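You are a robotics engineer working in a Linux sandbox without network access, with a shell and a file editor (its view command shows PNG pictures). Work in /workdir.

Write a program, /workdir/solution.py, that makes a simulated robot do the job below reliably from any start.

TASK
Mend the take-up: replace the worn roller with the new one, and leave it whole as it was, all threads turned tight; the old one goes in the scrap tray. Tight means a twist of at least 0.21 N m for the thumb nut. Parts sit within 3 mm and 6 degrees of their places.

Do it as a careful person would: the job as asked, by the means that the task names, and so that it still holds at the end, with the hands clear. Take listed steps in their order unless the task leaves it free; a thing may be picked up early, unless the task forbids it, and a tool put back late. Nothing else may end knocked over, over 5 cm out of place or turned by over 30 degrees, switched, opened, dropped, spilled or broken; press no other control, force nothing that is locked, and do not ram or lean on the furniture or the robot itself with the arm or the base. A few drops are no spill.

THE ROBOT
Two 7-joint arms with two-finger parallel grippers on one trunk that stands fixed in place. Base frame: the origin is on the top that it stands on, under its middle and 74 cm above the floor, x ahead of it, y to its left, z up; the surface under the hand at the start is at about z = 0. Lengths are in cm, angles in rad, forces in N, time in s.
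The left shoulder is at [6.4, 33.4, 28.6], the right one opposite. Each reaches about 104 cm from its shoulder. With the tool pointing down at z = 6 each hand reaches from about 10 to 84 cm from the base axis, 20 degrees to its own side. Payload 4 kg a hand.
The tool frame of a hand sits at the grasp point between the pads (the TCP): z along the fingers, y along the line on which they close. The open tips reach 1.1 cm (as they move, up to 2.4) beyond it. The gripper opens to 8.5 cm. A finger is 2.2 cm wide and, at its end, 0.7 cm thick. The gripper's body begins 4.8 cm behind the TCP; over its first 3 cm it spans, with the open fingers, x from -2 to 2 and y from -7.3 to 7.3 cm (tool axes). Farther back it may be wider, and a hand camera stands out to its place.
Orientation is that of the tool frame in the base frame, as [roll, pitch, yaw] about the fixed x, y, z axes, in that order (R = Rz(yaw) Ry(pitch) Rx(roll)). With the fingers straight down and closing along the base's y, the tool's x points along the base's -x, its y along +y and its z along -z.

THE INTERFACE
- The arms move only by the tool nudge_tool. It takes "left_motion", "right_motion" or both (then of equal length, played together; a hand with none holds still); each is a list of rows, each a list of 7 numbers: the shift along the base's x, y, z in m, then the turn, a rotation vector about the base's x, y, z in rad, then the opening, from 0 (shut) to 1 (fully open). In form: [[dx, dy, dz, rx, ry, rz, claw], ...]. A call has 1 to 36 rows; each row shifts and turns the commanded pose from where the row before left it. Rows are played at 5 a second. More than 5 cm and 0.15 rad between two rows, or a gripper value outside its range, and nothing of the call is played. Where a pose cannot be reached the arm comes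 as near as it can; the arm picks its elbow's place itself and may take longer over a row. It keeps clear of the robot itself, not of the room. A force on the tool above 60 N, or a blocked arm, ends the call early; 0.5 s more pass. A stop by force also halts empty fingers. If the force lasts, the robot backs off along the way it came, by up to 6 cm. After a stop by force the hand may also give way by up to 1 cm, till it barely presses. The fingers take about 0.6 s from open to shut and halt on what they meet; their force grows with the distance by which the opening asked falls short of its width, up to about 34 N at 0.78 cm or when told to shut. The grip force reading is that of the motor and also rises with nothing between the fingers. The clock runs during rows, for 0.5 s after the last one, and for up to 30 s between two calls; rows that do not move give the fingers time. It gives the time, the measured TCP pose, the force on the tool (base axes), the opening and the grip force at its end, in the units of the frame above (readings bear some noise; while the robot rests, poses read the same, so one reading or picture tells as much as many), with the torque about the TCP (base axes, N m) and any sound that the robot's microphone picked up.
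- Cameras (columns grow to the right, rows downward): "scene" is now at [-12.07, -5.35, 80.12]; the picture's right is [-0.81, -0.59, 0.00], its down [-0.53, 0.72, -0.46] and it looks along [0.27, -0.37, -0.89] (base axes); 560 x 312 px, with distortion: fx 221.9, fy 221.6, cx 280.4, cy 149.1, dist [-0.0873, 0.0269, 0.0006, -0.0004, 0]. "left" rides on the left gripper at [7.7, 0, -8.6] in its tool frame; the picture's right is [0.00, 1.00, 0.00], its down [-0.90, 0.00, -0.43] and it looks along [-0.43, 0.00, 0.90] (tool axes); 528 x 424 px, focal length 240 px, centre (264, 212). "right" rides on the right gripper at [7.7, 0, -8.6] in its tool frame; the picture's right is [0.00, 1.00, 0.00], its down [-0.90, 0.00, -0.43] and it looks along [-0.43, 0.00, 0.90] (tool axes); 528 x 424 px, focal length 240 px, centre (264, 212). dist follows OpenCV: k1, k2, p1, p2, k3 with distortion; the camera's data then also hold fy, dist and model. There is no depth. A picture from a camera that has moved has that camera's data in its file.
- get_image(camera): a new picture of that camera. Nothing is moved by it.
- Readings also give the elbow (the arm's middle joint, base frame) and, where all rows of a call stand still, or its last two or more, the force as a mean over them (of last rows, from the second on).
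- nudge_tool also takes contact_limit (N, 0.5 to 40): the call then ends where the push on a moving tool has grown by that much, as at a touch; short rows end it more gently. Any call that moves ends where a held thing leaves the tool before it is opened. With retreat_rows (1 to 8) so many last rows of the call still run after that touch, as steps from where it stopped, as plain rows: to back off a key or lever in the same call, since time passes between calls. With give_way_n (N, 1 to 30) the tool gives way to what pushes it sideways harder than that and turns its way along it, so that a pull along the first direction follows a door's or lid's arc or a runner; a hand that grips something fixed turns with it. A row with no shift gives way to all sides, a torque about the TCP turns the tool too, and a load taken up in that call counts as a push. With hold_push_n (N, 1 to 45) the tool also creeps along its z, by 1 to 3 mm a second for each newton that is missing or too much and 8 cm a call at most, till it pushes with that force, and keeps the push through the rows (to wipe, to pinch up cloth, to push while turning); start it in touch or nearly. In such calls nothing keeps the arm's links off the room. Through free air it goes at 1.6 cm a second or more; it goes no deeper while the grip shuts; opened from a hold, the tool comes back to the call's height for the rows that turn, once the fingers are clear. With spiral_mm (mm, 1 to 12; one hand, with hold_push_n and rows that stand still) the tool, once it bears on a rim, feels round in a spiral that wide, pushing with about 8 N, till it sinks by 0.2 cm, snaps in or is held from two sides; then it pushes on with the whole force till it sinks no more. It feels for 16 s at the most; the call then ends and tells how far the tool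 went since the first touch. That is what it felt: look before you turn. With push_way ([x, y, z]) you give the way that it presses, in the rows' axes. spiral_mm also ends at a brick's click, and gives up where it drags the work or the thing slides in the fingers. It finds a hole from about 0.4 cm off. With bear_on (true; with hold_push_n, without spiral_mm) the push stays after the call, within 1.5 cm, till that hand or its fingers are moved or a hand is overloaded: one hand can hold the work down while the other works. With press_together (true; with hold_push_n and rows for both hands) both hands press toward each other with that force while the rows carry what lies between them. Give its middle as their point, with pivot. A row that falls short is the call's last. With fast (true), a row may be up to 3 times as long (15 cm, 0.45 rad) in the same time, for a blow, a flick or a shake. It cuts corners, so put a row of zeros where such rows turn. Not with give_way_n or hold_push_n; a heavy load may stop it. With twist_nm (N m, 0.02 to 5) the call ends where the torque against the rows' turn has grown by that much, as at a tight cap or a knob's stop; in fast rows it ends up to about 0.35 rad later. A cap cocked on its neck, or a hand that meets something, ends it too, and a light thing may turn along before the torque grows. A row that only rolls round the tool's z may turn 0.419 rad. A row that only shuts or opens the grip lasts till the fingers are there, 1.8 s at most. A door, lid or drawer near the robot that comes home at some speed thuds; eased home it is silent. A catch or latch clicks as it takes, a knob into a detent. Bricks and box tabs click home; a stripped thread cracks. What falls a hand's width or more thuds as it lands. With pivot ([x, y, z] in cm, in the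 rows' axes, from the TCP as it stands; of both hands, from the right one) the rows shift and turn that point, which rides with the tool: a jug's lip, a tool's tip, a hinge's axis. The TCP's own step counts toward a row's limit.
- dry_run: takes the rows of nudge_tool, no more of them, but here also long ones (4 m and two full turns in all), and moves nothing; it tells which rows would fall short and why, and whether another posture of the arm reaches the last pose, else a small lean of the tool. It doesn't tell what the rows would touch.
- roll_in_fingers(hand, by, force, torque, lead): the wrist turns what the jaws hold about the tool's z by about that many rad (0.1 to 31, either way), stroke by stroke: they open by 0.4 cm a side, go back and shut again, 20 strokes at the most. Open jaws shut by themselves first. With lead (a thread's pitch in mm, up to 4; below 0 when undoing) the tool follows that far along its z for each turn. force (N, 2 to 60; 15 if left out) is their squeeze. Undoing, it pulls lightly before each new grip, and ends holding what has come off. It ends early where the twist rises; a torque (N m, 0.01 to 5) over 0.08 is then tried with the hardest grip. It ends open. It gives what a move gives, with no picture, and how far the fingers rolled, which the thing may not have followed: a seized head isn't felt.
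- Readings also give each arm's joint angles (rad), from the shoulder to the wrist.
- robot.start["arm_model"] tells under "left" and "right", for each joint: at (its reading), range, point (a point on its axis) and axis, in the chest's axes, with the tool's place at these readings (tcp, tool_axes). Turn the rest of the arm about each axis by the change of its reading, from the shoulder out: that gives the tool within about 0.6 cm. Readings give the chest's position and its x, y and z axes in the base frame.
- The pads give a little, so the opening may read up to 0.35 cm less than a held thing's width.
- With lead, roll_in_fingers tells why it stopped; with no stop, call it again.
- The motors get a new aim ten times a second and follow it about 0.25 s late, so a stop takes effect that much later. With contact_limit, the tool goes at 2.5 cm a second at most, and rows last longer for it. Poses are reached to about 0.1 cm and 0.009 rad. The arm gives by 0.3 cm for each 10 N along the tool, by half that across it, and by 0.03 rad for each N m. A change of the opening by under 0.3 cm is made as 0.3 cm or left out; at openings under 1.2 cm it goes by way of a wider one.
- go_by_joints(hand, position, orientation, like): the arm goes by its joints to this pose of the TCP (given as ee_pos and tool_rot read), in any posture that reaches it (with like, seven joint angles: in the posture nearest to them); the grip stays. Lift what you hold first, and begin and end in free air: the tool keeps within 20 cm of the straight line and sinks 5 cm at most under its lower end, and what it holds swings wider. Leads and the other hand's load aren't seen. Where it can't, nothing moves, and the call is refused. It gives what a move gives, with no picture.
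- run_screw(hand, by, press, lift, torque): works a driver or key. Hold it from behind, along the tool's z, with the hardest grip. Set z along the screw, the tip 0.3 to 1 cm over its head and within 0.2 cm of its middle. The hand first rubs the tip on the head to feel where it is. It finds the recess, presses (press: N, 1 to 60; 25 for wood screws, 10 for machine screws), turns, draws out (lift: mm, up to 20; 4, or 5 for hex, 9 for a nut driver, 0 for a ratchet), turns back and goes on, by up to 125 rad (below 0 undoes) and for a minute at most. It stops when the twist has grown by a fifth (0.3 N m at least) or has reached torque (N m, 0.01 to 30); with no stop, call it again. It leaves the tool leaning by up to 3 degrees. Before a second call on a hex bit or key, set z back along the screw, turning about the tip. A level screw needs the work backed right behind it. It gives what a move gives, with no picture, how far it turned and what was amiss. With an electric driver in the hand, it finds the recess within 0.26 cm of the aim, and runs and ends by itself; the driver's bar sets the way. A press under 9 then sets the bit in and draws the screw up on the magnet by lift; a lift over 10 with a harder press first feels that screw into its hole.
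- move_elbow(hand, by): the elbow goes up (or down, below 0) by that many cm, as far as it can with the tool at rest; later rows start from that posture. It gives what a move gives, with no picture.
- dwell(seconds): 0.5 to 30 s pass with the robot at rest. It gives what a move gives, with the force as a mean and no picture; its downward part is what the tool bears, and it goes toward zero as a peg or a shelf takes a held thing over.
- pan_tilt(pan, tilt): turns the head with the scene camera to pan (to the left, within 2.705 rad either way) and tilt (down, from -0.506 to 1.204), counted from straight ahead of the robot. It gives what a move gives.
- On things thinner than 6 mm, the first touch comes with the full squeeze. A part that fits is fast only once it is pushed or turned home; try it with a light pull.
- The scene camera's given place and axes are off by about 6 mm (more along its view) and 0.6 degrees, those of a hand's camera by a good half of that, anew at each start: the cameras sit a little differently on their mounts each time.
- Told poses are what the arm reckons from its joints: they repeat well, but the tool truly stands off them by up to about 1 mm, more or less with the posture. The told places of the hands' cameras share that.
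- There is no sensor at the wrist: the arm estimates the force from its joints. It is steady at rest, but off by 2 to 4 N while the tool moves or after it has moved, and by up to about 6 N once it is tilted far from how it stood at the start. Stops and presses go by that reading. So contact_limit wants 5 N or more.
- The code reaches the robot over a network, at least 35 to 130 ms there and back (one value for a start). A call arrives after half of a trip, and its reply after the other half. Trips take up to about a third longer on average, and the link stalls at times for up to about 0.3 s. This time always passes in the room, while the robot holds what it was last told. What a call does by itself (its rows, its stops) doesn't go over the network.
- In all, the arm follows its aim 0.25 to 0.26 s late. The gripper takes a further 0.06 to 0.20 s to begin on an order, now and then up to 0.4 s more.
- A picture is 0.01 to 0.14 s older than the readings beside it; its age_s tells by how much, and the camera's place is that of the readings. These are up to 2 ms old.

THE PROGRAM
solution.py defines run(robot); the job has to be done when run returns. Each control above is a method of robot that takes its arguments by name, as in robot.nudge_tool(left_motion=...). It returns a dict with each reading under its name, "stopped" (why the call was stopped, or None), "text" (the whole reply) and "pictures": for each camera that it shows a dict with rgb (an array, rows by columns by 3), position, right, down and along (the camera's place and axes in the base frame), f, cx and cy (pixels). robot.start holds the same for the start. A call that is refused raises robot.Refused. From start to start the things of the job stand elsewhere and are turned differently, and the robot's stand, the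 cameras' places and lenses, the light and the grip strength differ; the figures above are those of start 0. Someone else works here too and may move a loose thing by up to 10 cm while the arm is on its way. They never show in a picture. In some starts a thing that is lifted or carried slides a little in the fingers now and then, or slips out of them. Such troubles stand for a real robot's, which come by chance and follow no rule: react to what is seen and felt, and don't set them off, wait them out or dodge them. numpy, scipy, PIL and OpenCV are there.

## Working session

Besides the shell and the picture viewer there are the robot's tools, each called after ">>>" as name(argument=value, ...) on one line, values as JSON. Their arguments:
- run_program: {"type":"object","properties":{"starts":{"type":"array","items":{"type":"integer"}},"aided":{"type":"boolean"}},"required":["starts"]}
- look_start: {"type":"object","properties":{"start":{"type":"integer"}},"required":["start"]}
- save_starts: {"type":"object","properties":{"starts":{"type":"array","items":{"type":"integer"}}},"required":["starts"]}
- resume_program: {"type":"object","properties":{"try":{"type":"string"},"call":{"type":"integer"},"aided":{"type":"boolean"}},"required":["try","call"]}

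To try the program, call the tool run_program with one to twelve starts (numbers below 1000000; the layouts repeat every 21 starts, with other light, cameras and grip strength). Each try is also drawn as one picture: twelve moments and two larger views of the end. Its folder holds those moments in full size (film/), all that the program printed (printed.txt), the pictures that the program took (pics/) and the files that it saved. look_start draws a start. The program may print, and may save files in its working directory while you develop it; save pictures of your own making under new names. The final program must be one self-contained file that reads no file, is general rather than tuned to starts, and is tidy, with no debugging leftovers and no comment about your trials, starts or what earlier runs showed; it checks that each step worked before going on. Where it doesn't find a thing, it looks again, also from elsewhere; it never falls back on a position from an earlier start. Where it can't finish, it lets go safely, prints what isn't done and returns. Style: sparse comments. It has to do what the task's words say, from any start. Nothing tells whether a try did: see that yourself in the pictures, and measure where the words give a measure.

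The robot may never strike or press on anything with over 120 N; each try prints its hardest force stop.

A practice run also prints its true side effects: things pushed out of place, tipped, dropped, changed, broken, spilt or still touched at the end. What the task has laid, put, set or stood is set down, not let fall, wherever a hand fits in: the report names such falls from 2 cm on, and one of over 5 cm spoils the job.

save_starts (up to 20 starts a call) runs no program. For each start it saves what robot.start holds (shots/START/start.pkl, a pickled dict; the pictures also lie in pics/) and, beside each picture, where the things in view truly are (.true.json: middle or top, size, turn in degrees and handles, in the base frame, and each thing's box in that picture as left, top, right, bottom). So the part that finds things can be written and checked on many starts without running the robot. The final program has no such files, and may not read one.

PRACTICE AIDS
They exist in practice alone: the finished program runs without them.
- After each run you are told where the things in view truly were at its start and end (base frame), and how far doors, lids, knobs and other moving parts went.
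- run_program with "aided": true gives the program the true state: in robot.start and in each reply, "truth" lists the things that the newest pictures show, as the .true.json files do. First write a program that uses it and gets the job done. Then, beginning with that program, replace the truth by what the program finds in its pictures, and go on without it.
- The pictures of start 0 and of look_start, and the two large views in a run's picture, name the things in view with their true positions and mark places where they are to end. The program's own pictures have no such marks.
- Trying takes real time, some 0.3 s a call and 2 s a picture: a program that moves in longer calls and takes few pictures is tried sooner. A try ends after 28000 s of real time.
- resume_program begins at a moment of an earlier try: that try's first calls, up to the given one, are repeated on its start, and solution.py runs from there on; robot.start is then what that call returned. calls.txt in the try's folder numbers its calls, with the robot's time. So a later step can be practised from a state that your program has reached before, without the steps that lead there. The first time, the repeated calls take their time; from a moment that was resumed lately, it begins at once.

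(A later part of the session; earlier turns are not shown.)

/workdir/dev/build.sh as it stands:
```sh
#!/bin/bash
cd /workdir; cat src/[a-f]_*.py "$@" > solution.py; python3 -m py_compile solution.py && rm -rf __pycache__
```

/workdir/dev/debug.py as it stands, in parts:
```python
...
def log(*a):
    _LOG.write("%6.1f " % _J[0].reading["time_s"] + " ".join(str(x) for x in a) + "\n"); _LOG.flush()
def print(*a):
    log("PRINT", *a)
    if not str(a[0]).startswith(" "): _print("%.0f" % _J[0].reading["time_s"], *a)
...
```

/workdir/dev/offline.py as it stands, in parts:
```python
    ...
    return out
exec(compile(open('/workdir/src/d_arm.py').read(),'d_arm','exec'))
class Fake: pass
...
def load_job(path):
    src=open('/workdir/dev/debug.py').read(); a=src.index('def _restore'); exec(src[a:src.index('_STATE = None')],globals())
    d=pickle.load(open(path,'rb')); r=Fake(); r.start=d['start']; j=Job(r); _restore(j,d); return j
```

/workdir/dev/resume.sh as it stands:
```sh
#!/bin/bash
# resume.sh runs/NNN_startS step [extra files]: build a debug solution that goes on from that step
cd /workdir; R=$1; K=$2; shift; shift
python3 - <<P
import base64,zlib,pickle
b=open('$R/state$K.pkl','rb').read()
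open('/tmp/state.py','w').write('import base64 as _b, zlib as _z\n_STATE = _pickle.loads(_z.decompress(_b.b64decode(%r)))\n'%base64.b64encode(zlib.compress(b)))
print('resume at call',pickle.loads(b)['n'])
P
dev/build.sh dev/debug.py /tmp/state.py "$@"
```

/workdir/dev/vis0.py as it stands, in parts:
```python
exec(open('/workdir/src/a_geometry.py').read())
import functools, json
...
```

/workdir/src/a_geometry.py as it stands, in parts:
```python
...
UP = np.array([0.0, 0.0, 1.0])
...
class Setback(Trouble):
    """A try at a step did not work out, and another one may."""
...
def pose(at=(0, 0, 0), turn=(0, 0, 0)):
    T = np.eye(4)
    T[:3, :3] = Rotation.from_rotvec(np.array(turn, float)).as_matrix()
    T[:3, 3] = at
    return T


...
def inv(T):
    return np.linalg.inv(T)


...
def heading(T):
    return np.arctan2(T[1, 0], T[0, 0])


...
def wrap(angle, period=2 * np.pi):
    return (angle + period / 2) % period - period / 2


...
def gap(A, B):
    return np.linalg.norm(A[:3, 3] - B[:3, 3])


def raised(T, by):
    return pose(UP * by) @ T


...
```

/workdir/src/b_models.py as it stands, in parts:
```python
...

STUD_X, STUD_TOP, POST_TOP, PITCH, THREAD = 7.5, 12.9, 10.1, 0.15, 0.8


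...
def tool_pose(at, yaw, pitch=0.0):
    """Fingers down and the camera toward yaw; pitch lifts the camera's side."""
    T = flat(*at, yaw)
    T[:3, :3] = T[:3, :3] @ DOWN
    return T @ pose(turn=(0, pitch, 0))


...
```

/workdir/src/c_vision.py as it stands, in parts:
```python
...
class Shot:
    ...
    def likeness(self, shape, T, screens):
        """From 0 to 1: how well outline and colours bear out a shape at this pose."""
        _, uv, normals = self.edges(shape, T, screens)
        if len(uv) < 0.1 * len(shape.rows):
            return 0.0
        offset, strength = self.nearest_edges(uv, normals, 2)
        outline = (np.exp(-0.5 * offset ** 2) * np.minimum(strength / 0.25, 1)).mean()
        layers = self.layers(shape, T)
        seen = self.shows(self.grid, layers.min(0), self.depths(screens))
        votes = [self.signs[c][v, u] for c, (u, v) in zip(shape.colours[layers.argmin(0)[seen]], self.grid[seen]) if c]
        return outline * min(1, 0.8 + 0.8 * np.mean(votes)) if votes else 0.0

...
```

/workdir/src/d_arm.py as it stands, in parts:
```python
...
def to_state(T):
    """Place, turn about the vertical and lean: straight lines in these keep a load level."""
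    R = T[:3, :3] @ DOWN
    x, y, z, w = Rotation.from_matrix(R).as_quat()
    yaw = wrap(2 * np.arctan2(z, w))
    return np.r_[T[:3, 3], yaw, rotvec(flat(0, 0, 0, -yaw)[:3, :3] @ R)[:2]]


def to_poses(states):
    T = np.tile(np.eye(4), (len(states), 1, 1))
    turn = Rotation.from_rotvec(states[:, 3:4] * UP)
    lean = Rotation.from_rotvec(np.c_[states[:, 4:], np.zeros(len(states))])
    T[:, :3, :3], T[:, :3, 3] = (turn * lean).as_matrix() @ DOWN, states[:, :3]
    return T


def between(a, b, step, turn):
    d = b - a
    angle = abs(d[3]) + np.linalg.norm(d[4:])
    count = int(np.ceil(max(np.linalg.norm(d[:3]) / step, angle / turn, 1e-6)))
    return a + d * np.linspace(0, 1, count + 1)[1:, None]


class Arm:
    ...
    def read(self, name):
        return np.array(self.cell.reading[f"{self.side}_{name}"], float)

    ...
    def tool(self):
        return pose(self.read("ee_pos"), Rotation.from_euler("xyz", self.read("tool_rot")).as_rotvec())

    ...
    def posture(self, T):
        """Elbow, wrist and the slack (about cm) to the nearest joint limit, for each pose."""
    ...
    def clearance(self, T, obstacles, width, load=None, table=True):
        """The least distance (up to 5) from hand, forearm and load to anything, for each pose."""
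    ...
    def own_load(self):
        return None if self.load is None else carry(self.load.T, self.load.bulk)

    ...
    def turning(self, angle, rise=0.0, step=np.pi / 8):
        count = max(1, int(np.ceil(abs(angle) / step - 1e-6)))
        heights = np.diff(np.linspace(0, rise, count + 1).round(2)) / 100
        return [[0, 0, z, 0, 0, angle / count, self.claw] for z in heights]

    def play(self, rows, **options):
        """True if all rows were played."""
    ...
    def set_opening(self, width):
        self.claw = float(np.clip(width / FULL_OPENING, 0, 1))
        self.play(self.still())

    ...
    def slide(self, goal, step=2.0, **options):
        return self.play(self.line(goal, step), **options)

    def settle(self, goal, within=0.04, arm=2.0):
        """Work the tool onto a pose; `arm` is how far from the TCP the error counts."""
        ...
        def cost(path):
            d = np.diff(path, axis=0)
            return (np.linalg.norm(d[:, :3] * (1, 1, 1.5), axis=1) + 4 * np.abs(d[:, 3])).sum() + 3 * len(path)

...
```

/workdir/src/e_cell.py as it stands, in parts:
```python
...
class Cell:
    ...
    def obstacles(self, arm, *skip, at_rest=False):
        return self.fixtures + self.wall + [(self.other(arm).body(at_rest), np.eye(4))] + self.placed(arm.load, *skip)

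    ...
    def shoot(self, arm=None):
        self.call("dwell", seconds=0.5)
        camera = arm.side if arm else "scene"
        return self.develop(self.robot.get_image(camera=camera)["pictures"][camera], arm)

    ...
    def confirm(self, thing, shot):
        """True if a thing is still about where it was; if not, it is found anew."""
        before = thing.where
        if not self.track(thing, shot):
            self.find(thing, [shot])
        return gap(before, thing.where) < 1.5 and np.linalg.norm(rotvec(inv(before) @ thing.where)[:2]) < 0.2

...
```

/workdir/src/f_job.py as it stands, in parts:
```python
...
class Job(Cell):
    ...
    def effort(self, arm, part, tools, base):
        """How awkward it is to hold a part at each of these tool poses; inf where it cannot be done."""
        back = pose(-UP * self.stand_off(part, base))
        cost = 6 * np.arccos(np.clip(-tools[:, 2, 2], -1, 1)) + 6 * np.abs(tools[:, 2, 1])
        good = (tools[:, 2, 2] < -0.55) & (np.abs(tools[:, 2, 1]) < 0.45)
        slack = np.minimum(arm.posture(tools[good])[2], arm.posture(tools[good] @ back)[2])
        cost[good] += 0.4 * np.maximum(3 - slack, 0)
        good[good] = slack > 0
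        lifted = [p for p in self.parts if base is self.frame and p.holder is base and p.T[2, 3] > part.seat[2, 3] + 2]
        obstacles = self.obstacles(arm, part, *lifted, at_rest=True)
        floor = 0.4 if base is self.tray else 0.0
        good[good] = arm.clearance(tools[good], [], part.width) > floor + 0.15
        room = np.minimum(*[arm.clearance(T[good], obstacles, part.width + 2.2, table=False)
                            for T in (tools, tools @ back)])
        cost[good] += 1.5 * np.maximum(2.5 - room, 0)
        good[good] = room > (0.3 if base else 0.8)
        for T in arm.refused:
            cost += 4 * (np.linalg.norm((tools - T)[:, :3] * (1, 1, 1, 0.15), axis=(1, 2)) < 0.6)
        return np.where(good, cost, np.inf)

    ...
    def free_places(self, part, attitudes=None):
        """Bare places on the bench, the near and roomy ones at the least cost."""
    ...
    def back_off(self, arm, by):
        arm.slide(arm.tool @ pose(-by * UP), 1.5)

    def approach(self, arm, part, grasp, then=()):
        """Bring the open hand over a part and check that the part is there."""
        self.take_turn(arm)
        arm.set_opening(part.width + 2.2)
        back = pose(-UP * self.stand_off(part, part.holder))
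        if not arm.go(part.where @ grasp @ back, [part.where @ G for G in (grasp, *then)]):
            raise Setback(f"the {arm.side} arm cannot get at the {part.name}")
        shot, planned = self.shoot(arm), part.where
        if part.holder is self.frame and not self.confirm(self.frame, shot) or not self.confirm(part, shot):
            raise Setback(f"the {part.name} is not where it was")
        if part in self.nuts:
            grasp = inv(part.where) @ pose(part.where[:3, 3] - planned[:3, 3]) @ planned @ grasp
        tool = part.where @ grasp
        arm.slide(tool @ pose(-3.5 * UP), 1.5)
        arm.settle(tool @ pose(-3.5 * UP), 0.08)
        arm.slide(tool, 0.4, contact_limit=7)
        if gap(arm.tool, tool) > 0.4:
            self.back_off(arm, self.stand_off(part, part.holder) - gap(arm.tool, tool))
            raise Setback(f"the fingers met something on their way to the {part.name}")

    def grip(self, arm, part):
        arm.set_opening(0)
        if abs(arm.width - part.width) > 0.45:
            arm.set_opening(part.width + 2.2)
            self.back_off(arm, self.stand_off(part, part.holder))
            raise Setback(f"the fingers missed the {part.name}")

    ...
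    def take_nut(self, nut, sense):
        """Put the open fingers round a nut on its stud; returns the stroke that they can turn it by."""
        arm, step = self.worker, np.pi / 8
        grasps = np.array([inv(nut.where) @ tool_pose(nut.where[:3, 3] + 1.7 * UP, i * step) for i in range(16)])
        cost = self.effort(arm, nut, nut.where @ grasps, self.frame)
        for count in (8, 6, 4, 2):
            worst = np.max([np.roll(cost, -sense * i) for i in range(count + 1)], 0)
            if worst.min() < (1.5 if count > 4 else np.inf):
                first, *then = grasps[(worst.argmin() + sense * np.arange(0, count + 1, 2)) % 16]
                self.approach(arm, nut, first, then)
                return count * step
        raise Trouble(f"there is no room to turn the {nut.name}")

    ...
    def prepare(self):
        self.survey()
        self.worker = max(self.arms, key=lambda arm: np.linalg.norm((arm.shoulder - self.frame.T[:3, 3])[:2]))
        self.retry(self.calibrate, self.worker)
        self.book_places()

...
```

View /tmp/m.png

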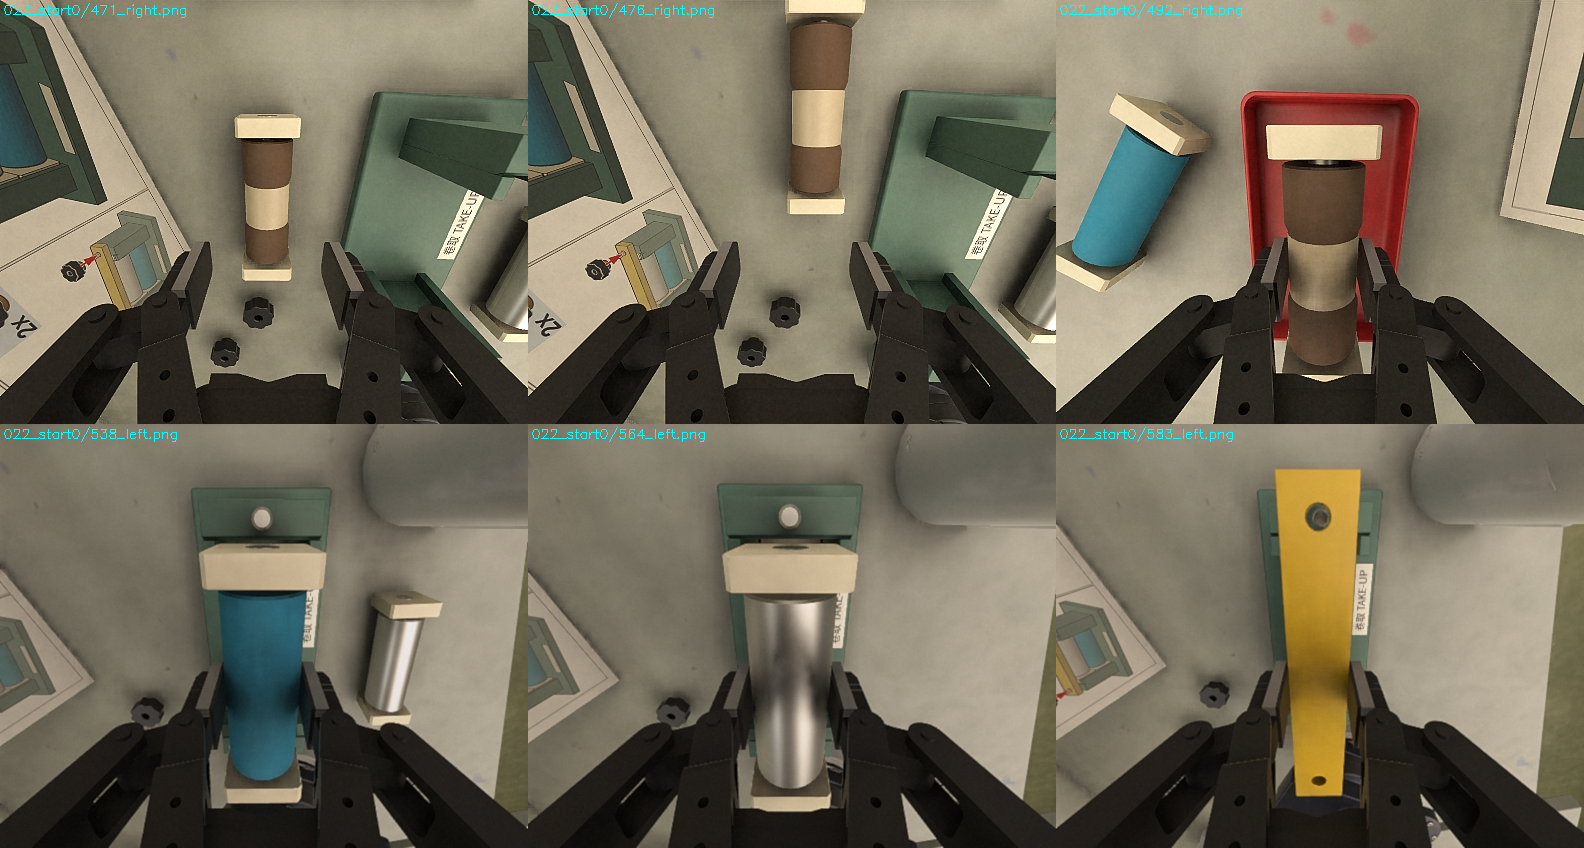

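```bash
cd /workdir && export OMP_NUM_THREADS=1 OPENBLAS_NUM_THREADS=1 && cat > dev/x4.py <<'E'
exec(open('/workdir/dev/offline.py').read())
j=load_job('runs/022_start0/trouble559.pkl'); arm=j.worker; part=arm.load
print(arm.tool.round(2),[ (p.name,p.booked[:3,3]) for p in j.parts if p.booked is not None])
places=j.free_places(part,part.attitudes); cost=places.costs+j.effort(arm,part,places.poses@inv(part.T),None)
print(len(cost),np.isfinite(cost).sum())
for i in np.argsort(cost)[:8]: print(places.poses[i][:3,3],np.degrees(heading(places.poses[i])).round(),cost[i].round(2),places.costs[i].round(2))
goal=raised(places.poses[cost.argmin()]@inv(part.T),2.5)
ends=np.stack([to_state(arm.tool),to_state(goal)]); T=to_poses(ends); print(ends.round(2))
print(arm.clearance(T,j.obstacles(arm),3.0,arm.own_load()),arm.posture(T)[2])
for z in(17,20,25,30,35):
    a,b=ends.copy(); a[2]=b[2]=z; S=to_poses(between(a,b,4,0.5)); print(z,arm.clearance(S,j.obstacles(arm),3.0,arm.own_load()).round(1),arm.posture(S)[2].round(1))
near=np.linalg.norm(places.poses[:,:2,3]-(28,-16),axis=1)<3
print(near.sum(),cost[near].round(1))
E
python3 dev/x4.py
```

```text
[[ 4.700e-01 -8.800e-01  0.000e+00  1.182e+01]
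 [-8.800e-01 -4.700e-01 -1.000e-02 -1.661e+01]
 [ 1.000e-02 -0.000e+00 -1.000e+00  1.687e+01]
 [ 0.000e+00  0.000e+00  0.000e+00  1.000e+00]] []
878 0
[ 26.  -54.    0.6] 120.0 inf 6.05
[ 26.  -54.    0.6] -60.0 inf 6.05
[ 28.  -54.    0.6] 120.0 inf 5.58
[ 28.  -54.    0.6] -60.0 inf 5.58
[ 26.  -52.    0.6] 120.0 inf 4.99
[ 26.  -52.    0.6] -60.0 inf 4.99
[ 28.  -52.    0.6] 90.0 inf 6.06
[ 28.  -52.    0.6] 120.0 inf 6.34
[[ 1.182e+01 -1.661e+01  1.687e+01 -1.090e+00  0.000e+00 -1.000e-02]
 [ 2.590e+01 -5.397e+01  4.940e+00 -1.040e+00  0.000e+00 -1.000e-02]]
[1.53005076 1.18909391] [ 16.51732781 -16.84281598]
17 [ 1.7 -1.  -2.2 -1.8 -2.8 -5.6 -5.7 -4.6 -3.4 -2.9] [ 15.3  11.6   7.9   4.2   0.4  -3.3  -7.1 -11.  -14.8 -18.6]
20 [ 1.7 -1.  -2.2 -1.8 -3.1 -4.8 -6.5 -6.3 -4.2 -3.9] [ 14.2  10.6   7.    3.3  -0.4  -4.2  -7.9 -11.7 -15.5 -19.3]
25 [ 1.7 -1.  -2.2 -2.4 -3.1 -4.6 -6.3 -8.  -6.9 -5.4] [ 12.1   8.6   5.1   1.5  -2.1  -5.8  -9.5 -13.2 -16.9 -20.7]
30 [ 3.6  1.4 -0.9 -3.6 -3.9 -4.6 -6.1 -7.8 -9.5 -7.2] [  9.7   6.3   2.9  -0.6  -4.1  -7.7 -11.3 -14.9 -18.6 -22.3]
35 [ 4.   3.4  0.7 -2.4 -5.1 -5.2 -6.1 -7.6 -7.8 -6.9] [  6.7   3.7   0.4  -2.9  -6.3  -9.8 -13.3 -16.9 -20.5 -24.1]
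34 [inf inf inf inf inf inf inf inf inf inf inf inf inf inf inf inf inf inf
 inf inf inf inf inf inf inf inf inf inf inf inf inf inf inf inf]
```

```bash
cd /workdir && cat > dev/ed.py <<'E'
def sub(p,a,b,n=1):
    p='/workdir/'+p; s=open(p).read(); assert s.count(a)>=1,(p,a); assert n is None or s.count(a)==n,(p,a,s.count(a)); open(p,'w').write(s.replace(a,b))
def between(p,a,b,new):
    p='/workdir/'+p; s=open(p).read(); i=s.index(a); k=s.index(b,i); open(p,'w').write(s[:i]+new+s[k:])
A,B,C,D,E,F='src/a_geometry.py','src/b_models.py','src/c_vision.py','src/d_arm.py','src/e_cell.py','src/f_job.py'
G='dev/debug.py'
E
python3 - <<'EE'
exec(open('/workdir/dev/ed.py').read())
sub(C,"if len(uv) < 0.1 * len(shape.rows):","if len(uv) < min(0.1 * len(shape.rows), 60):")
sub(F,"""        floor = 0.4 if base is self.tray else 0.0
        good[good] = arm.clearance(tools[good], [], part.width) > floor + 0.15
""","""        leeway = 0.4 if part is arm.load else 0.0
        good[good] = arm.clearance(tools[good], [], part.width) + leeway > (0.55 if base is self.tray else 0.15)
""")
sub(F,"good[good] = room > (0.3 if base else 0.8)","good[good] = room + leeway > (0.3 if base else 0.8)")
sub(B,"0.15, 0.8\n","0.15, 0.9\n")
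sub(F,"""        arm, step = self.worker, np.pi / 8
        grasps = np.array([inv(nut.where) @ tool_pose(nut.where[:3, 3] + 1.7 * UP, i * step) for i in range(16)])
        cost = self.effort(arm, nut, nut.where @ grasps, self.frame)
        for count in (8, 6, 4, 2):
            worst = np.max([np.roll(cost, -sense * i) for i in range(count + 1)], 0)
            if worst.min() < (1.5 if count > 4 else np.inf):
                first, *then = grasps[(worst.argmin() + sense * np.arange(0, count + 1, 2)) % 16]
""","""        arm, step = self.worker, np.pi / 36
        grasps = np.array([inv(nut.where) @ tool_pose(nut.where[:3, 3] + 1.7 * UP, i * step) for i in range(72)])
        cost = self.effort(arm, nut, nut.where @ grasps, self.frame)
        for count in (36, 27, 18, 9):
            worst = np.max([np.roll(cost, -sense * i) for i in range(count + 1)], 0)
            if worst.min() < (2.5 if count > 18 else np.inf):
                first, *then = grasps[(worst.argmin() + sense * np.arange(0, count + 1, 9)) % 72]
""")
between(F,"        shot, planned = self.shoot(arm), part.where","    def grip(",'''        start, planned = arm.tool, part.where
        for distance in (3.5, 0):
            shot = self.shoot(arm)
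            if part.holder is self.frame and not self.confirm(self.frame, shot) or not self.confirm(part, shot):
                arm.slide(start, 1.5)
                raise Setback(f"the {part.name} is not where it was")
            where = pose(part.where[:3, 3] - planned[:3, 3]) @ planned if part in self.nuts else part.where
            tool = where @ grasp
            arm.settle(tool @ pose(-gap(arm.tool, tool) * UP), 0.1)
            tool = tool @ pose(-distance * UP)
            arm.slide(tool, 0.45, contact_limit=7)
            if gap(arm.tool, tool) > 0.4:
                arm.slide(start, 1.5)
                raise Setback(f"the fingers met something on their way to the {part.name}")

''')
EE
dev/resume.sh runs/022_start0 8
```

```text
resume at call 518
```

>>> resume_program(try="runs/022_start0", call=518, aided=true)

```text
start 0: the program ran to its end; ended at 1095 s after 212 calls; force stops 0; side effects: none; picture: runs/023_start0/film.png
truly, at the start (base frame, cm): take-up frame middle [11.8, -16.6, 6.5], turned -62.0 degrees; new roller middle [35.6, -47.1, 2.1], turned -80.0 degrees; steel roller middle [11.8, -16.6, 7.9], turned -62.0 degrees; bridge bar middle [11.8, -16.6, 10.7], turned -62.0 degrees; thumb nut middle [8.3, -10.0, 12.4], turned -62.0 degrees; thumb nut middle [15.2, -23.3, 12.4], turned -62.0 degrees; worn roller middle [11.8, -16.6, 3.7], turned -62.0 degrees; scrap tray top [47.2, -39.0, 0.4], turned -45.0 degrees; take-up leaflet middle [46.7, -7.3, 13.3], turned -41.0 degrees; scrap tray middle [47.2, -39.0, 1.4], turned -45.0 degrees
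truly, at the end (base frame, cm): take-up frame middle [11.7, -16.7, 6.5], turned -63.0 degrees; new roller middle [11.7, -16.7, 3.7], turned -63.0 degrees; steel roller middle [11.7, -16.7, 7.9], turned -63.0 degrees; bridge bar middle [11.7, -16.7, 10.7], turned -63.0 degrees; thumb nut middle [18.0, 7.9, 1.1], turned -175.0 degrees; thumb nut middle [15.1, -23.4, 12.4], turned -93.0 degrees; worn roller middle [46.9, -38.9, 2.5], turned 135.0 degrees; scrap tray top [47.2, -39.0, 0.4], turned -45.0 degrees; take-up leaflet middle [46.7, -7.3, 13.3], turned -41.0 degrees; scrap tray middle [47.2, -39.0, 1.4], turned -45.0 degrees
1087 Stopped: the first thumb nut does not get tight. Not done: screw the first thumb nut on tight; screw the second thumb nut on tight.
```

```bash
cd /workdir; cat > dev/lg.sh <<'E'
#!/bin/bash
# lg.sh NNN [from-time]: short view of a run's log
f=$(ls -d /workdir/runs/$1*)/log.txt
awk -v t=${2:-0} -v u=${3:-1e9} '$1>=t && $1<=u' $f | grep -v " pic " | sed 's/stopped in row \([0-9]*\) ([a-z]* hand): the force on the tool changed.*/touch \1/; s/ tilt 0.0\/0//; s/thumb nut/nut/; s/, / /g; s/ True//' | uniq -f 1 | cut -c1-190
E
chmod +x dev/lg.sh; dev/lg.sh 023
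```

```text
 781.1 STEP 8 put in the bridge bar call 518
 781.1 PLAN call 518 bridge bar left tilt 0.0 to [11.9 -16.6 10.7] take-up
 787.6  track bridge bar L0.96 at [28.0 -28.0 0.6] err [0.11 0.03 0.0] yaw -0.2 
 791.6  track bridge bar L0.96 at [28.0 -28.0 0.6] err [0.1 -0.0 -0.0] yaw -0.2 
 798.3  lift 3.0 33.7
 804.8  track bridge bar L0.93 at [11.9 -16.7 15.1] err [0.13 0.03 0.09] yaw 0.1 tilt 0.4/0 rel [0.0 -0.07 1.92 -0.0 0.0 -0.0]
 804.8  track take-up L0.93 at [11.9 -16.6 0.0] err [0.06 0.1 0.0] yaw 0.4 
 807.5  track bridge bar L0.93 at [11.9 -16.6 14.0] err [0.1 0.04 0.11] yaw -0.4 tilt 0.3/1 rel [0.04 -0.07 1.87 -0.0 0.0 0.0]
 807.5  track take-up L0.88 at [11.9 -16.6 0.0] err [0.08 0.07 0.0] yaw 0.4 
 813.7 call 544 touch 18
 817.9  lower [0.02 0.04 0.13] [1.7 1.2 0.5]
 821.9  track take-up L0.87 at [11.9 -16.6 0.0] err [0.06 0.11 0.0] yaw 0.4 
 821.9  track bridge bar L0.93 at [11.9 -16.5 10.8] err [0.09 0.06 0.13] yaw -0.5 tilt 0.3/0 rel [0.03 -0.04 10.83 -0.0 0.0 0.0]
 821.9 STEP 9 screw the first nut on tight call 548
 821.9 PLAN call 548 first nut left tilt 0.0 to [15.3 -23.2 13.3] take-up
 827.0  track first nut L0.92 at [18.0 0.1 1.1] err [0.1 0.06 0.0] yaw 0.7 
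 831.0  track first nut L0.87 at [18.0 0.1 1.1] err [0.11 0.06 0.0] yaw 0.2 
 838.4  lift 3.21 33.7
 844.3  track first nut L0.80 at [15.3 -23.1 15.4] err [0.13 0.07 -0.06] yaw 0.1 tilt 1.7/2 rel [-0.05 -0.06 1.79 -0.0 0.0 -0.0]
 844.3  track take-up L0.73 at [11.8 -16.6 0.0] err [0.04 0.1 0.0] yaw 0.2 
 847.1  track first nut L0.81 at [15.3 -23.2 14.6] err [0.15 0.07 0.03] yaw 0.6 tilt 0.9/2 rel [0.01 -0.06 1.72 -0.0 0.0 -0.0]
 847.1  track take-up L0.70 at [11.9 -16.6 0.0] err [0.06 0.09 0.0] yaw 0.3 
 848.8 call 569 touch 10
 851.3  lower [0.06 0.03 -0.19] [1.0 1.0 1.8]
 855.1  track take-up L0.77 at [11.9 -16.6 0.0] err [0.09 0.08 0.0] yaw 0.4 
 855.1  track first nut L0.86 at [15.4 -23.2 13.1] err [0.21 0.16 -0.09] yaw 0.2 tilt 0.2/0 rel [-7.5 -0.08 13.11 -0.0 0.0 -0.0]
 862.3  track take-up L0.78 at [11.9 -16.6 0.0] err [0.11 0.12 0.0] yaw 0.2 
 862.3  track first nut L0.90 at [15.4 -23.2 13.1] err [0.21 0.18 -0.09] yaw -0.0 tilt 0.2/0 rel [-7.5 -0.08 13.11 -0.0 0.0 -0.0]
 866.8  track take-up L0.68 at [11.9 -16.6 0.0] err [0.1 0.11 0.0] yaw 0.3 
 866.8  track first nut L0.89 at [15.4 -23.2 13.1] err [0.2 0.17 -0.09] yaw 0.1 tilt 0.2/0 rel [-7.5 -0.08 13.11 -0.0 0.0 -0.0]
 869.6 NUT call 582 stroke 90.0
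 872.5 PRINT   stroke 0 0.12 -0.09 [-1.7 -0.4  4. ] 14.81 None
 878.7 PRINT   stroke 1 -0.09 0.02 [ 0.9 -1.4  1.2] 14.71 None
 884.4 PRINT   stroke 2 0.04 0.0 [ 1.4 -2.6  1.4] 14.67 None
 890.2 PRINT   stroke 3 -0.09 0.02 [ 0.8 -2.3  1.5] 14.67 None
 896.2 PRINT   stroke 4 -0.1 0.0 [ 0.1 -2.2  1.3] 14.62 None
 902.5 PRINT   stroke 5 -0.09 -0.05 [ 0.2 -1.3  2.5] 14.6 None
 908.8 PRINT   stroke 6 -0.23 0.1 [-0.9 -3.1  2.7] 14.57 None
 915.2 PRINT   stroke 7 0.02 -0.08 [-1.  -2.5  1.5] 14.48 None
 921.3 PRINT   stroke 8 -0.02 -0.05 [ 0.  -2.   1.2] 14.46 None
 927.3 PRINT   stroke 9 -0.02 -0.16 [-0.7 -2.3  1. ] 14.42 None
 933.8 PRINT   stroke 10 0.09 -0.26 [-1.4 -3.1  1.3] 14.4 None
 938.9 call 628 stopped in row 3 (left hand): the torque grew by the amount asked; the commanded pose is now th []
 940.1 PRINT   stroke 11 0.03 -0.38 [-0.6  0.2  1.7] 14.31 stopped in row 3 (left hand): the torque grew by the amount asked; the commanded pose is now the measured one
 946.0 PRINT   stroke 12 0.13 -0.23 [ 1.4 -1.1  2. ] 14.29 None
 952.0 PRINT   stroke 13 -0.03 -0.09 [-0.9 -1.5  1.7] 14.26 None
 958.5 PRINT   stroke 14 -0.14 -0.14 [-0.7 -1.3  1.4] 14.25 None
 964.5 PRINT   stroke 15 -0.07 -0.06 [-0.7 -2.6  2.9] 14.22 None
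 970.8 PRINT   stroke 16 -0.11 -0.04 [ 0.8 -1.   2. ] 14.16 None
 978.9 PRINT   stroke 17 0.02 -0.13 [ 0.8 -3.1  1.2] 14.12 None
 988.1 PRINT   stroke 18 -0.01 -0.14 [ 1.5 -1.2  2.1] 14.06 None
 995.8 PRINT   stroke 19 0.05 -0.11 [ 0.5 -3.3  1.3] 14.06 None
1004.4 PRINT   stroke 20 -0.12 -0.05 [-0.5 -3.   2.3] 13.98 None
1012.7 PRINT   stroke 21 -0.19 -0.06 [ 0.2 -1.8  1.2] 13.94 None
1020.1 PRINT   stroke 22 -0.32 -0.02 [ 1.3 -2.8  1.3] 13.9 None
1028.7 PRINT   stroke 23 -0.15 -0.2 [-0.1 -2.4  0.3] 13.83 None
1033.4 call 680 stopped in row 13 (left hand): the torque grew by the amount asked; the commanded pose is now t []
1037.0 PRINT   stroke 24 -0.08 -0.14 [ 2.1 -0.9  2.2] 13.82 stopped in row 13 (left hand): the torque grew by the amount asked; the commanded pose is now the measured one
1040.8 call 684 stopped in row 6 (left hand): the torque grew by the amount asked; the commanded pose is now th []
1043.2 PRINT   stroke 25 -0.61 0.0 [-1.5  3.5  3.7] 13.84 stopped in row 6 (left hand): the torque grew by the amount asked; the commanded pose is now the measured one
1046.2 call 688 stopped in row 2 (left hand): the torque grew by the amount asked; the commanded pose is now th []
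1047.4 PRINT   stroke 26 -0.46 -0.31 [0.7 0.4 2.6] 13.83 stopped in row 2 (left hand): the torque grew by the amount asked; the commanded pose is now the measured one
1050.8 call 692 stopped in row 3 (left hand): the torque grew by the amount asked; the commanded pose is now th []
1051.8 PRINT   stroke 27 -0.17 -0.29 [ 2.8 -0.6  1.1] 13.81 stopped in row 3 (left hand): the torque grew by the amount asked; the commanded pose is now the measured one
1055.3 call 696 stopped in row 2 (left hand): the torque grew by the amount asked; the commanded pose is now th []
1056.3 PRINT   stroke 28 0.0 -0.43 [ 0.3 -0.3  1.3] 13.79 stopped in row 2 (left hand): the torque grew by the amount asked; the commanded pose is now the measured one
1059.6 call 700 stopped in row 2 (left hand): the torque grew by the amount asked; the commanded pose is now th []
1060.5 PRINT   stroke 29 -0.53 0.12 [0.7 1.  1.4] 13.78 stopped in row 2 (left hand): the torque grew by the amount asked; the commanded pose is now the measured one
1063.8 call 704 stopped in row 2 (left hand): the torque grew by the amount asked; the commanded pose is now th []
1064.8 PRINT   stroke 30 -0.35 -0.14 [0.9 1.4 1.8] 13.76 stopped in row 2 (left hand): the torque grew by the amount asked; the commanded pose is now the measured one
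1067.7 call 708 stopped in row 3 (left hand): the torque grew by the amount asked; the commanded pose is now th []
1068.7 PRINT   stroke 31 -0.43 -0.04 [2.  0.  0.4] 13.79 stopped in row 3 (left hand): the torque grew by the amount asked; the commanded pose is now the measured one
1071.9 call 712 stopped in row 3 (left hand): the torque grew by the amount asked; the commanded pose is now th []
1073.0 PRINT   stroke 32 0.03 -0.42 [3.3 1.7 0.1] 13.77 stopped in row 3 (left hand): the torque grew by the amount asked; the commanded pose is now the measured one
1076.0 call 716 stopped in row 2 (left hand): the torque grew by the amount asked; the commanded pose is now th []
1077.0 PRINT   stroke 33 -0.18 -0.26 [1.2 1.  1.4] 13.8 stopped in row 2 (left hand): the torque grew by the amount asked; the commanded pose is now the measured one
1079.9 call 720 stopped in row 2 (left hand): the torque grew by the amount asked; the commanded pose is now th []
1080.8 PRINT   stroke 34 -0.33 -0.06 [0.9 0.5 1.1] 13.78 stopped in row 2 (left hand): the torque grew by the amount asked; the commanded pose is now the measured one
1083.8 call 724 stopped in row 3 (left hand): the torque grew by the amount asked; the commanded pose is now th []
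1084.9 PRINT   stroke 35 -0.73 -0.06 [0.7 2.  2.5] 13.77 stopped in row 3 (left hand): the torque grew by the amount asked; the commanded pose is now the measured one
1086.7 TROUBLE call 726 the first nut does not get tight
1086.7 PRINT Stopped: the first nut does not get tight. Not done: screw the first thumb nut on tight; screw the second thumb nut on tight.
```

```bash
cd /workdir && cat > solution.py <<'E'
import numpy as np
def run(robot):
    def tz(r): return r['left_wrist_torque'][2]
    def series(name):
        print(name,'dwell.5',[tz(robot.dwell(seconds=0.5)) for _ in range(8)],'dwell4',[tz(robot.dwell(seconds=4)) for _ in range(5)])
        r=robot.dwell(seconds=0.5); print('   ',r['left_tool_rot'],r['left_gripper_width'],r['left_gripper_force'],[o['yaw'] for o in robot.get_image(camera='left')['truth'] if 'nut' in o['name'] and o['centre'][2]>5])
    print(robot.start['text'][-400:])
    series('held')
    robot.nudge_tool(left_motion=[[0,0,0,0,0,0,0.52]]); series('open')
    robot.nudge_tool(left_motion=[[0,0,0,0,0,0,0]]); series('shut')
    for i in range(16):
        r=robot.nudge_tool(left_motion=[[0,0,0,0,0,-0.06,0]]); w=r['left_gripper_width']
        r=robot.dwell(seconds=3)
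        print(i,tz(r),round(np.degrees(r['left_tool_rot'][2]),1),w,r['left_contact_force'],[o['yaw'] for o in robot.get_image(camera='left')['truth'] if 'nut' in o['name'] and o['centre'][2]>5])
    robot.nudge_tool(left_motion=[[0,0,0,0,0,0,0.52]]); series('open')
E
```

```text
(no output)
```

>>> resume_program(try="runs/023_start0", call=680, aided=true)

```text
start 0: the program ran to its end; ended at 1244 s after 111 calls; force stops 0; side effects: none; picture: runs/024_start0/film.png
truly, at the start (base frame, cm): take-up frame middle [11.8, -16.6, 6.5], turned -62.0 degrees; new roller middle [35.6, -47.1, 2.1], turned -80.0 degrees; steel roller middle [11.8, -16.6, 7.9], turned -62.0 degrees; bridge bar middle [11.8, -16.6, 10.7], turned -62.0 degrees; thumb nut middle [8.3, -10.0, 12.4], turned -62.0 degrees; thumb nut middle [15.2, -23.3, 12.4], turned -62.0 degrees; worn roller middle [11.8, -16.6, 3.7], turned -62.0 degrees; scrap tray top [47.2, -39.0, 0.4], turned -45.0 degrees; take-up leaflet middle [46.7, -7.3, 13.3], turned -41.0 degrees; scrap tray middle [47.2, -39.0, 1.4], turned -45.0 degrees
truly, at the end (base frame, cm): take-up frame middle [11.7, -16.7, 6.5], turned -63.0 degrees; new roller middle [11.7, -16.7, 3.7], turned -63.0 degrees; steel roller middle [11.7, -16.7, 7.9], turned -63.0 degrees; bridge bar middle [11.7, -16.7, 10.7], turned -63.0 degrees; thumb nut middle [18.0, 7.9, 1.1], turned -175.0 degrees; thumb nut middle [15.2, -23.4, 12.4], turned -95.0 degrees; worn roller middle [46.9, -38.9, 2.5], turned 135.0 degrees; scrap tray top [47.2, -39.0, 0.4], turned -45.0 degrees; take-up leaflet middle [46.7, -7.3, 13.3], turned -41.0 degrees; scrap tray middle [47.2, -39.0, 1.4], turned -45.0 degrees
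es: [-0.749, 0.634, -0.595, 0.817, 0.347, 1.765, -0.202]
right_elbow: [23.6, -50.31, 62.71]
left joints allow a turn about the tool's z of: [1.396, -1.222]
chest position: [-0.02, -0.01, 28.57]
chest axes: [[1.0, 0.0, 0.0], [0.0, 1.0, 0.0], [0.0, 0.0, 1.0]]
head pan, tilt: [-0.937, 1.093]
stopped in row 13 (left hand): the torque grew by the amount asked; the commanded pose is now the measured one
held dwell.5 [-0.03, 0.05, 0.08, -0.02, 0.03, -0.1, -0.09, -0.21] dwell4 [-0.13, -0.22, -0.13, -0.01, -0.16]
    [3.14, -0.005, 0.117] 3.16 33.3 [-77.0]
open dwell.5 [-0.12, -0.12, -0.11, -0.12, -0.12, -0.12, -0.12, -0.12] dwell4 [-0.12, -0.12, -0.11, -0.12, -0.12]
    [3.14, -0.004, 0.117] 4.44 0.1 [-77.0]
shut dwell.5 [-0.09, -0.34, -0.25, -0.11, -0.07, -0.05, -0.07, -0.15] dwell4 [-0.18, -0.12, -0.27, -0.24, -0.19]
    [3.141, -0.004, 0.115] 3.16 33.7 [-76.0]
0 -0.08 3.1 3.16 [2.7, -1.8, 1.0] [-79.0]
1 -0.04 -0.2 3.16 [1.9, -1.4, 1.3] [-81.0]
2 0.01 -3.6 3.12 [0.1, 1.3, 0.3] [-83.0]
3 -0.1 -7.1 3.12 [2.5, -3.1, 0.9] [-85.0]
4 -0.15 -10.4 3.12 [2.7, -1.3, 0.8] [-87.0]
5 -0.04 -13.7 3.16 [0.4, -2.5, 2.0] [-89.0]
6 0.13 -17.0 3.16 [-1.1, 0.1, 2.7] [-91.0]
7 0.06 -20.7 3.16 [0.6, -1.4, 0.2] [-93.0]
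8 -0.01 -24.0 3.16 [1.0, -2.9, 0.2] [-93.0]
9 -0.09 -27.7 3.16 [1.0, -3.6, 0.1] [-93.0]
10 -0.4 -31.1 3.16 [0.4, -2.2, 0.8] [-93.0]
11 -0.2 -34.7 3.16 [-0.3, -2.4, 0.4] [-94.0]
12 0.06 -37.9 3.12 [-0.2, -3.0, 0.6] [-94.0]
13 -0.09 -41.3 3.16 [-0.6, -5.5, 0.2] [-94.0]
14 0.01 -44.6 3.16 [-1.2, -3.7, 0.2] [-95.0]
15 0.07 -48.2 3.16 [-0.3, -4.6, 0.7] [-95.0]
open dwell.5 [0.03, 0.02, 0.02, 0.02, 0.02, 0.02, 0.03, 0.02] dwell4 [0.02, 0.02, 0.02, 0.02, 0.03]
    [3.137, -0.007, -0.841] 4.44 0.0 [-95.0]
```

```bash
cd /workdir && cat > solution.py <<'E'
import numpy as np
def run(robot):
    def yaw(): return [(o['yaw'],o['centre'][2]) for o in robot.get_image(camera='left')['truth'] if 'nut' in o['name'] and o['centre'][2]>5]
    def turn(a,claw,step=0.39,**k):
        n=int(np.ceil(abs(a)/step)); return robot.nudge_tool(left_motion=[[0,0,0,0,0,a/n,claw]]*n,**k)
    def claw(c): return robot.nudge_tool(left_motion=[[0,0,0,0,0,0,c]])
    def extra(r): return [l for l in r['text'].split('\n') if not l.startswith(('left_','right','chest','head','time_s'))]
    print(yaw(),extra(robot.start))
    claw(0); turn(np.pi/4,0); claw(0.52); print('undone 45',yaw())
    for t in (0.1,0.21,0.3,0.4,0.6,1.0):
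        r=robot.roll_in_fingers(hand='left',by=1.5,force=34,torque=t,lead=1.5)
        print(t,yaw(),r['time_s'],r['left_tool_rot'][2],r['left_gripper_width'],extra(r))
E
```

```text
(no output)
```

>>> resume_program(try="runs/022_start0", call=246, aided=true)

```text
start 0: the program ran to its end; ended at 422 s after 17 calls; force stops 0; side effects: none; picture: runs/025_start0/film.png
truly, at the start (base frame, cm): take-up frame middle [11.8, -16.6, 6.5], turned -62.0 degrees; new roller middle [35.6, -47.1, 2.1], turned -80.0 degrees; steel roller middle [11.8, -16.6, 7.9], turned -62.0 degrees; bridge bar middle [11.8, -16.6, 10.7], turned -62.0 degrees; thumb nut middle [8.3, -10.0, 12.4], turned -62.0 degrees; thumb nut middle [15.2, -23.3, 12.4], turned -62.0 degrees; worn roller middle [11.8, -16.6, 3.7], turned -62.0 degrees; scrap tray top [47.2, -39.0, 0.4], turned -45.0 degrees; take-up leaflet middle [46.7, -7.3, 13.3], turned -41.0 degrees; scrap tray middle [47.2, -39.0, 1.4], turned -45.0 degrees
truly, at the end (base frame, cm): take-up frame middle [11.8, -16.7, 6.5], turned -63.0 degrees; new roller middle [35.6, -47.1, 2.1], turned -80.0 degrees; steel roller middle [11.8, -16.7, 7.9], turned -63.0 degrees; bridge bar middle [11.8, -16.7, 10.7], turned -63.0 degrees; thumb nut middle [8.3, -10.0, 12.4], turned -94.0 degrees; thumb nut middle [17.9, 0.0, 1.1], turned -115.0 degrees; worn roller middle [11.8, -16.7, 3.7], turned -63.0 degrees; scrap tray top [47.2, -39.0, 0.4], turned -45.0 degrees; take-up leaflet middle [46.7, -7.3, 13.3], turned -41.0 degrees; scrap tray middle [47.2, -39.0, 1.4], turned -45.0 degrees
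[(-62.0, 12.4)] ["left joints allow a turn about the tool's z of: [4.014, -2.967]"]
undone 45 [(-17.0, 12.4)]
0.1 [(-63.0, 12.4)] 357.5 -0.871 4.72 ['fingers rolled: 0.733', 'strokes: 2', 'stopped: the twist at the wrist rose to the torque asked for']
0.21 [(-77.0, 12.4)] 370.0 -1.091 4.72 ['fingers rolled: 0.035', 'strokes: 2', 'stopped: the twist at the wrist rose to the torque asked for']
0.3 [(-90.0, 12.4)] 382.7 -1.375 4.72 ['fingers rolled: 0.14', 'strokes: 2', 'stopped: the twist at the wrist rose to the torque asked for']
0.4 [(-92.0, 12.4)] 398.0 -2.871 4.72 ['fingers rolled: 1.501', 'strokes: 3']
0.6 [(-93.0, 12.4)] 406.8 1.915 4.61 ['fingers rolled: 1.501', 'strokes: 2']
1.0 [(-94.0, 12.4)] 422.1 1.464 4.63 ['fingers rolled: 1.501', 'strokes: 2']
```

```bash
cd /workdir && ls runs | head -30 | tr '\n' ' '; for r in runs/00[7-9]* runs/01[0-3]*; do echo "== $r $(wc -l < $r/printed.txt)"; done; cat dev/e4.py; cat runs/010*/printed.txt | cut -c1-200 | head -60
```

```text
002_start1 004_start0 005_start0 006_start0 007_start0 008_start0 009_start0 010_start0 011_start0 012_start0 013_start1 013_start2 014_start1 014_start10 014_start11 014_start12 014_start13 014_start3 014_start4 014_start5 014_start6 014_start7 014_start8 014_start9 015_start12 015_start8 016_start0 017_start0 018_start0 019_start0 == runs/007_start0 76
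== runs/008_start0 64
== runs/009_start0 33
== runs/010_start0 41
== runs/011_start0 44
== runs/012_start0 35
== runs/013_start1 18
== runs/013_start2 19
def run(robot):
    b=Bot(robot); h='left'
    o=0.5; a=np.pi/8
    def T():
        r=b.pic(h); return [(t['yaw']) for t in truth(r,'thumb nut')+truth(r,'take-up frame')]
    print(short(nud(b,h,[[0,0,0,0,0,0,o]]+[[0,0,0,0,0,a,o]]*3+[[0,0,0,0,0,0,o],[0,0,0,0,0,0,0],[0]*7])))
    for i in range(40):
        r=nud(b,h,[[0,0,0,0,0,-0.05,0]]+[[0]*7]*1)
        print(round(np.degrees(r['left_tool_rot'][2]),1),r['left_wrist_torque'][2],r['left_gripper_width'],short(r).split('|')[1],T() if i%4==3 else '')
68.8 [15.31, -23.28, 13.88] [3.141, 0.0, 1.101] [0.0, -0.5, 1.8] [0.3, 0.13, 1.66] [-0.28, 0.21, -0.06] 3.16 33.2 | 
60.3 -0.05 3.16   
57.2 -0.11 3.16   
54.3 -0.08 3.16   
51.6 0.09 3.16   [-62.0, -62.0, -62.0]
48.6 0.03 3.16   
45.9 0.16 3.16   
43.1 -0.08 3.16   
40.4 0.08 3.16   [-62.0, -73.0, -62.0]
37.3 0.02 3.16   
34.9 0.04 3.21   
31.9 0.2 3.16   
29.1 0.25 3.16   [-62.0, -83.0, -62.0]
26.2 0.02 3.16   
23.5 0.05 3.16   
20.8 0.3 3.16   
17.9 0.24 3.12   [-62.0, -85.0, -62.0]
15.0 0.52 3.12   
12.2 0.39 3.12   
9.5 0.3 3.12   
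6.8 0.52 3.16   [-62.0, -91.0, -62.0]
3.5 0.31 3.16   
0.7 0.5 3.16   
-2.4 0.35 3.16   
-5.2 0.22 3.16   [-62.0, -92.0, -62.0]
-8.0 -0.15 3.16   
-11.0 0.05 3.16   
-13.7 0.1 3.12   
-16.4 0.23 3.16   [-62.0, -93.0, -62.0]
-19.1 0.37 3.16   
-22.4 0.24 3.16   
-25.0 0.16 3.16   
-28.3 0.2 3.16   [-62.0, -93.0, -62.0]
-31.1 0.15 3.16   
-33.9 0.16 3.16   
-36.6 0.04 3.12   
-39.3 0.19 3.12   [-62.0, -94.0, -62.0]
-42.0 0.37 3.16   
-45.3 0.39 3.16   
-47.9 -0.03 3.16   
-51.0 0.23 3.16   [-62.0, -95.0, -62.0]
```

```bash
cd /workdir && cat > dev/e8.py <<'E'

def run(robot):
    j=Job(robot); j.prepare(); arm=j.worker; nut=min(j.nuts,key=lambda n:gap(n.where,pose(arm.shoulder)))
    def yaw(): return min([o for o in robot.get_image(camera=arm.side)['truth'] if 'nut' in o['name']],key=lambda o:np.linalg.norm(np.array(o['centre'])-nut.where[:3,3]))['yaw']
    s=j.take_nut(nut,1); y0=yaw(); out=[]
    def rel(): return round(wrap(yaw()-y0,360))
    def stroke(a,step=np.pi/8,**k):
        arm.set_opening(0); ok=arm.play(arm.turning(np.radians(a),0,step),**k); w=arm.width; f=arm.read('gripper_force'); arm.set_opening(4.4); return f
    f=stroke(90); out.append(('grip',float(f),'undone',rel(),'rel to tool',round(wrap(yaw()-np.degrees(heading(arm.tool)),45))))
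    for a in (-10,-10,-10,30):
        arm.play(arm.turning(np.radians(a))); arm.set_opening(0); w=arm.width; arm.set_opening(4.4); out.append((rel(),w))
    for k in range(4):
        stroke(-90); out.append(rel()); arm.play(arm.turning(np.pi/2))
    print('R',out)
    j.back_off(arm,8)
E
dev/build.sh dev/debug.py dev/e8.py
```

```text
(no output)
```

>>> run_program(starts=[1,5], aided=true)

```text
start 1: the program ran to its end; ended at 118 s after 71 calls; force stops 0; side effects: none; picture: runs/026_start1/film.png
truly, at the start (base frame, cm): take-up frame middle [8.8, -15.3, 6.5], turned -60.0 degrees; new roller middle [32.6, -40.2, 2.1], turned -53.0 degrees; steel roller middle [8.8, -15.3, 7.9], turned -60.0 degrees; bridge bar middle [8.8, -15.3, 10.7], turned -60.0 degrees; thumb nut middle [5.1, -8.7, 12.4], turned -60.0 degrees; thumb nut middle [12.5, -21.8, 12.4], turned -60.0 degrees; worn roller middle [8.8, -15.3, 3.7], turned -60.0 degrees; scrap tray top [47.2, -39.0, 0.4], turned -45.0 degrees; take-up leaflet middle [36.6, -3.3, 13.3], turned -47.0 degrees; scrap tray middle [47.2, -39.0, 1.4], turned -45.0 degrees
truly, at the end (base frame, cm): take-up frame middle [8.8, -15.3, 6.5], turned -60.0 degrees; new roller middle [32.6, -40.2, 2.1], turned -53.0 degrees; steel roller middle [8.8, -15.3, 7.9], turned -60.0 degrees; bridge bar middle [8.8, -15.3, 10.7], turned -60.0 degrees; thumb nut middle [5.1, -8.7, 12.4], turned -92.0 degrees; thumb nut middle [12.5, -21.8, 12.4], turned -60.0 degrees; worn roller middle [8.8, -15.3, 3.7], turned -60.0 degrees; scrap tray top [47.2, -39.0, 0.4], turned -45.0 degrees; take-up leaflet middle [36.6, -3.3, 13.3], turned -47.0 degrees; scrap tray middle [47.2, -39.0, 1.4],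 turned -45.0 degrees
116 R [('grip', 43.8, 'undone', 90, 'rel to tool', 0), (90, 3.13), (90, 3.19), (90, 3.16), (90, 3.19), 0, -31, -32, -32]

start 5: the program ran to its end; ended at 120 s after 72 calls; force stops 0; side effects: none; picture: runs/026_start5/film.png
truly, at the start (base frame, cm): take-up frame middle [14.5, -19.7, 6.5], turned -65.0 degrees; new roller middle [31.3, -46.5, 2.1], turned -20.0 degrees; steel roller middle [14.5, -19.7, 7.9], turned -65.0 degrees; bridge bar middle [14.5, -19.7, 10.7], turned -65.0 degrees; thumb nut middle [11.4, -12.9, 12.4], turned -65.0 degrees; thumb nut middle [17.6, -26.5, 12.4], turned -65.0 degrees; worn roller middle [14.5, -19.7, 3.7], turned -65.0 degrees; scrap tray top [47.2, -39.0, 0.4], turned -45.0 degrees; take-up leaflet middle [48.0, -5.5, 13.3], turned -39.0 degrees; scrap tray middle [47.2, -39.0, 1.4], turned -45.0 degrees
truly, at the end (base frame, cm): take-up frame middle [14.5, -19.7, 6.5], turned -66.0 degrees; new roller middle [31.3, -46.5, 2.1], turned -20.0 degrees; steel roller middle [14.5, -19.7, 7.9], turned -66.0 degrees; bridge bar middle [14.5, -19.7, 10.7], turned -66.0 degrees; thumb nut middle [11.4, -12.9, 12.4], turned -99.0 degrees; thumb nut middle [17.6, -26.5, 12.4], turned -66.0 degrees; worn roller middle [14.5, -19.7, 3.7], turned -66.0 degrees; scrap tray top [47.2, -39.0, 0.4], turned -45.0 degrees; take-up leaflet middle [48.0, -5.5, 13.3], turned -39.0 degrees; scrap tray middle [47.2, -39.0, 1.4], turned -45.0 degrees
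118 R [('grip', 30.1, 'undone', 90, 'rel to tool', 0), (90, 3.14), (90, 3.2), (90, 3.17), (90, 3.2), -1, -31, -33, -34]
```

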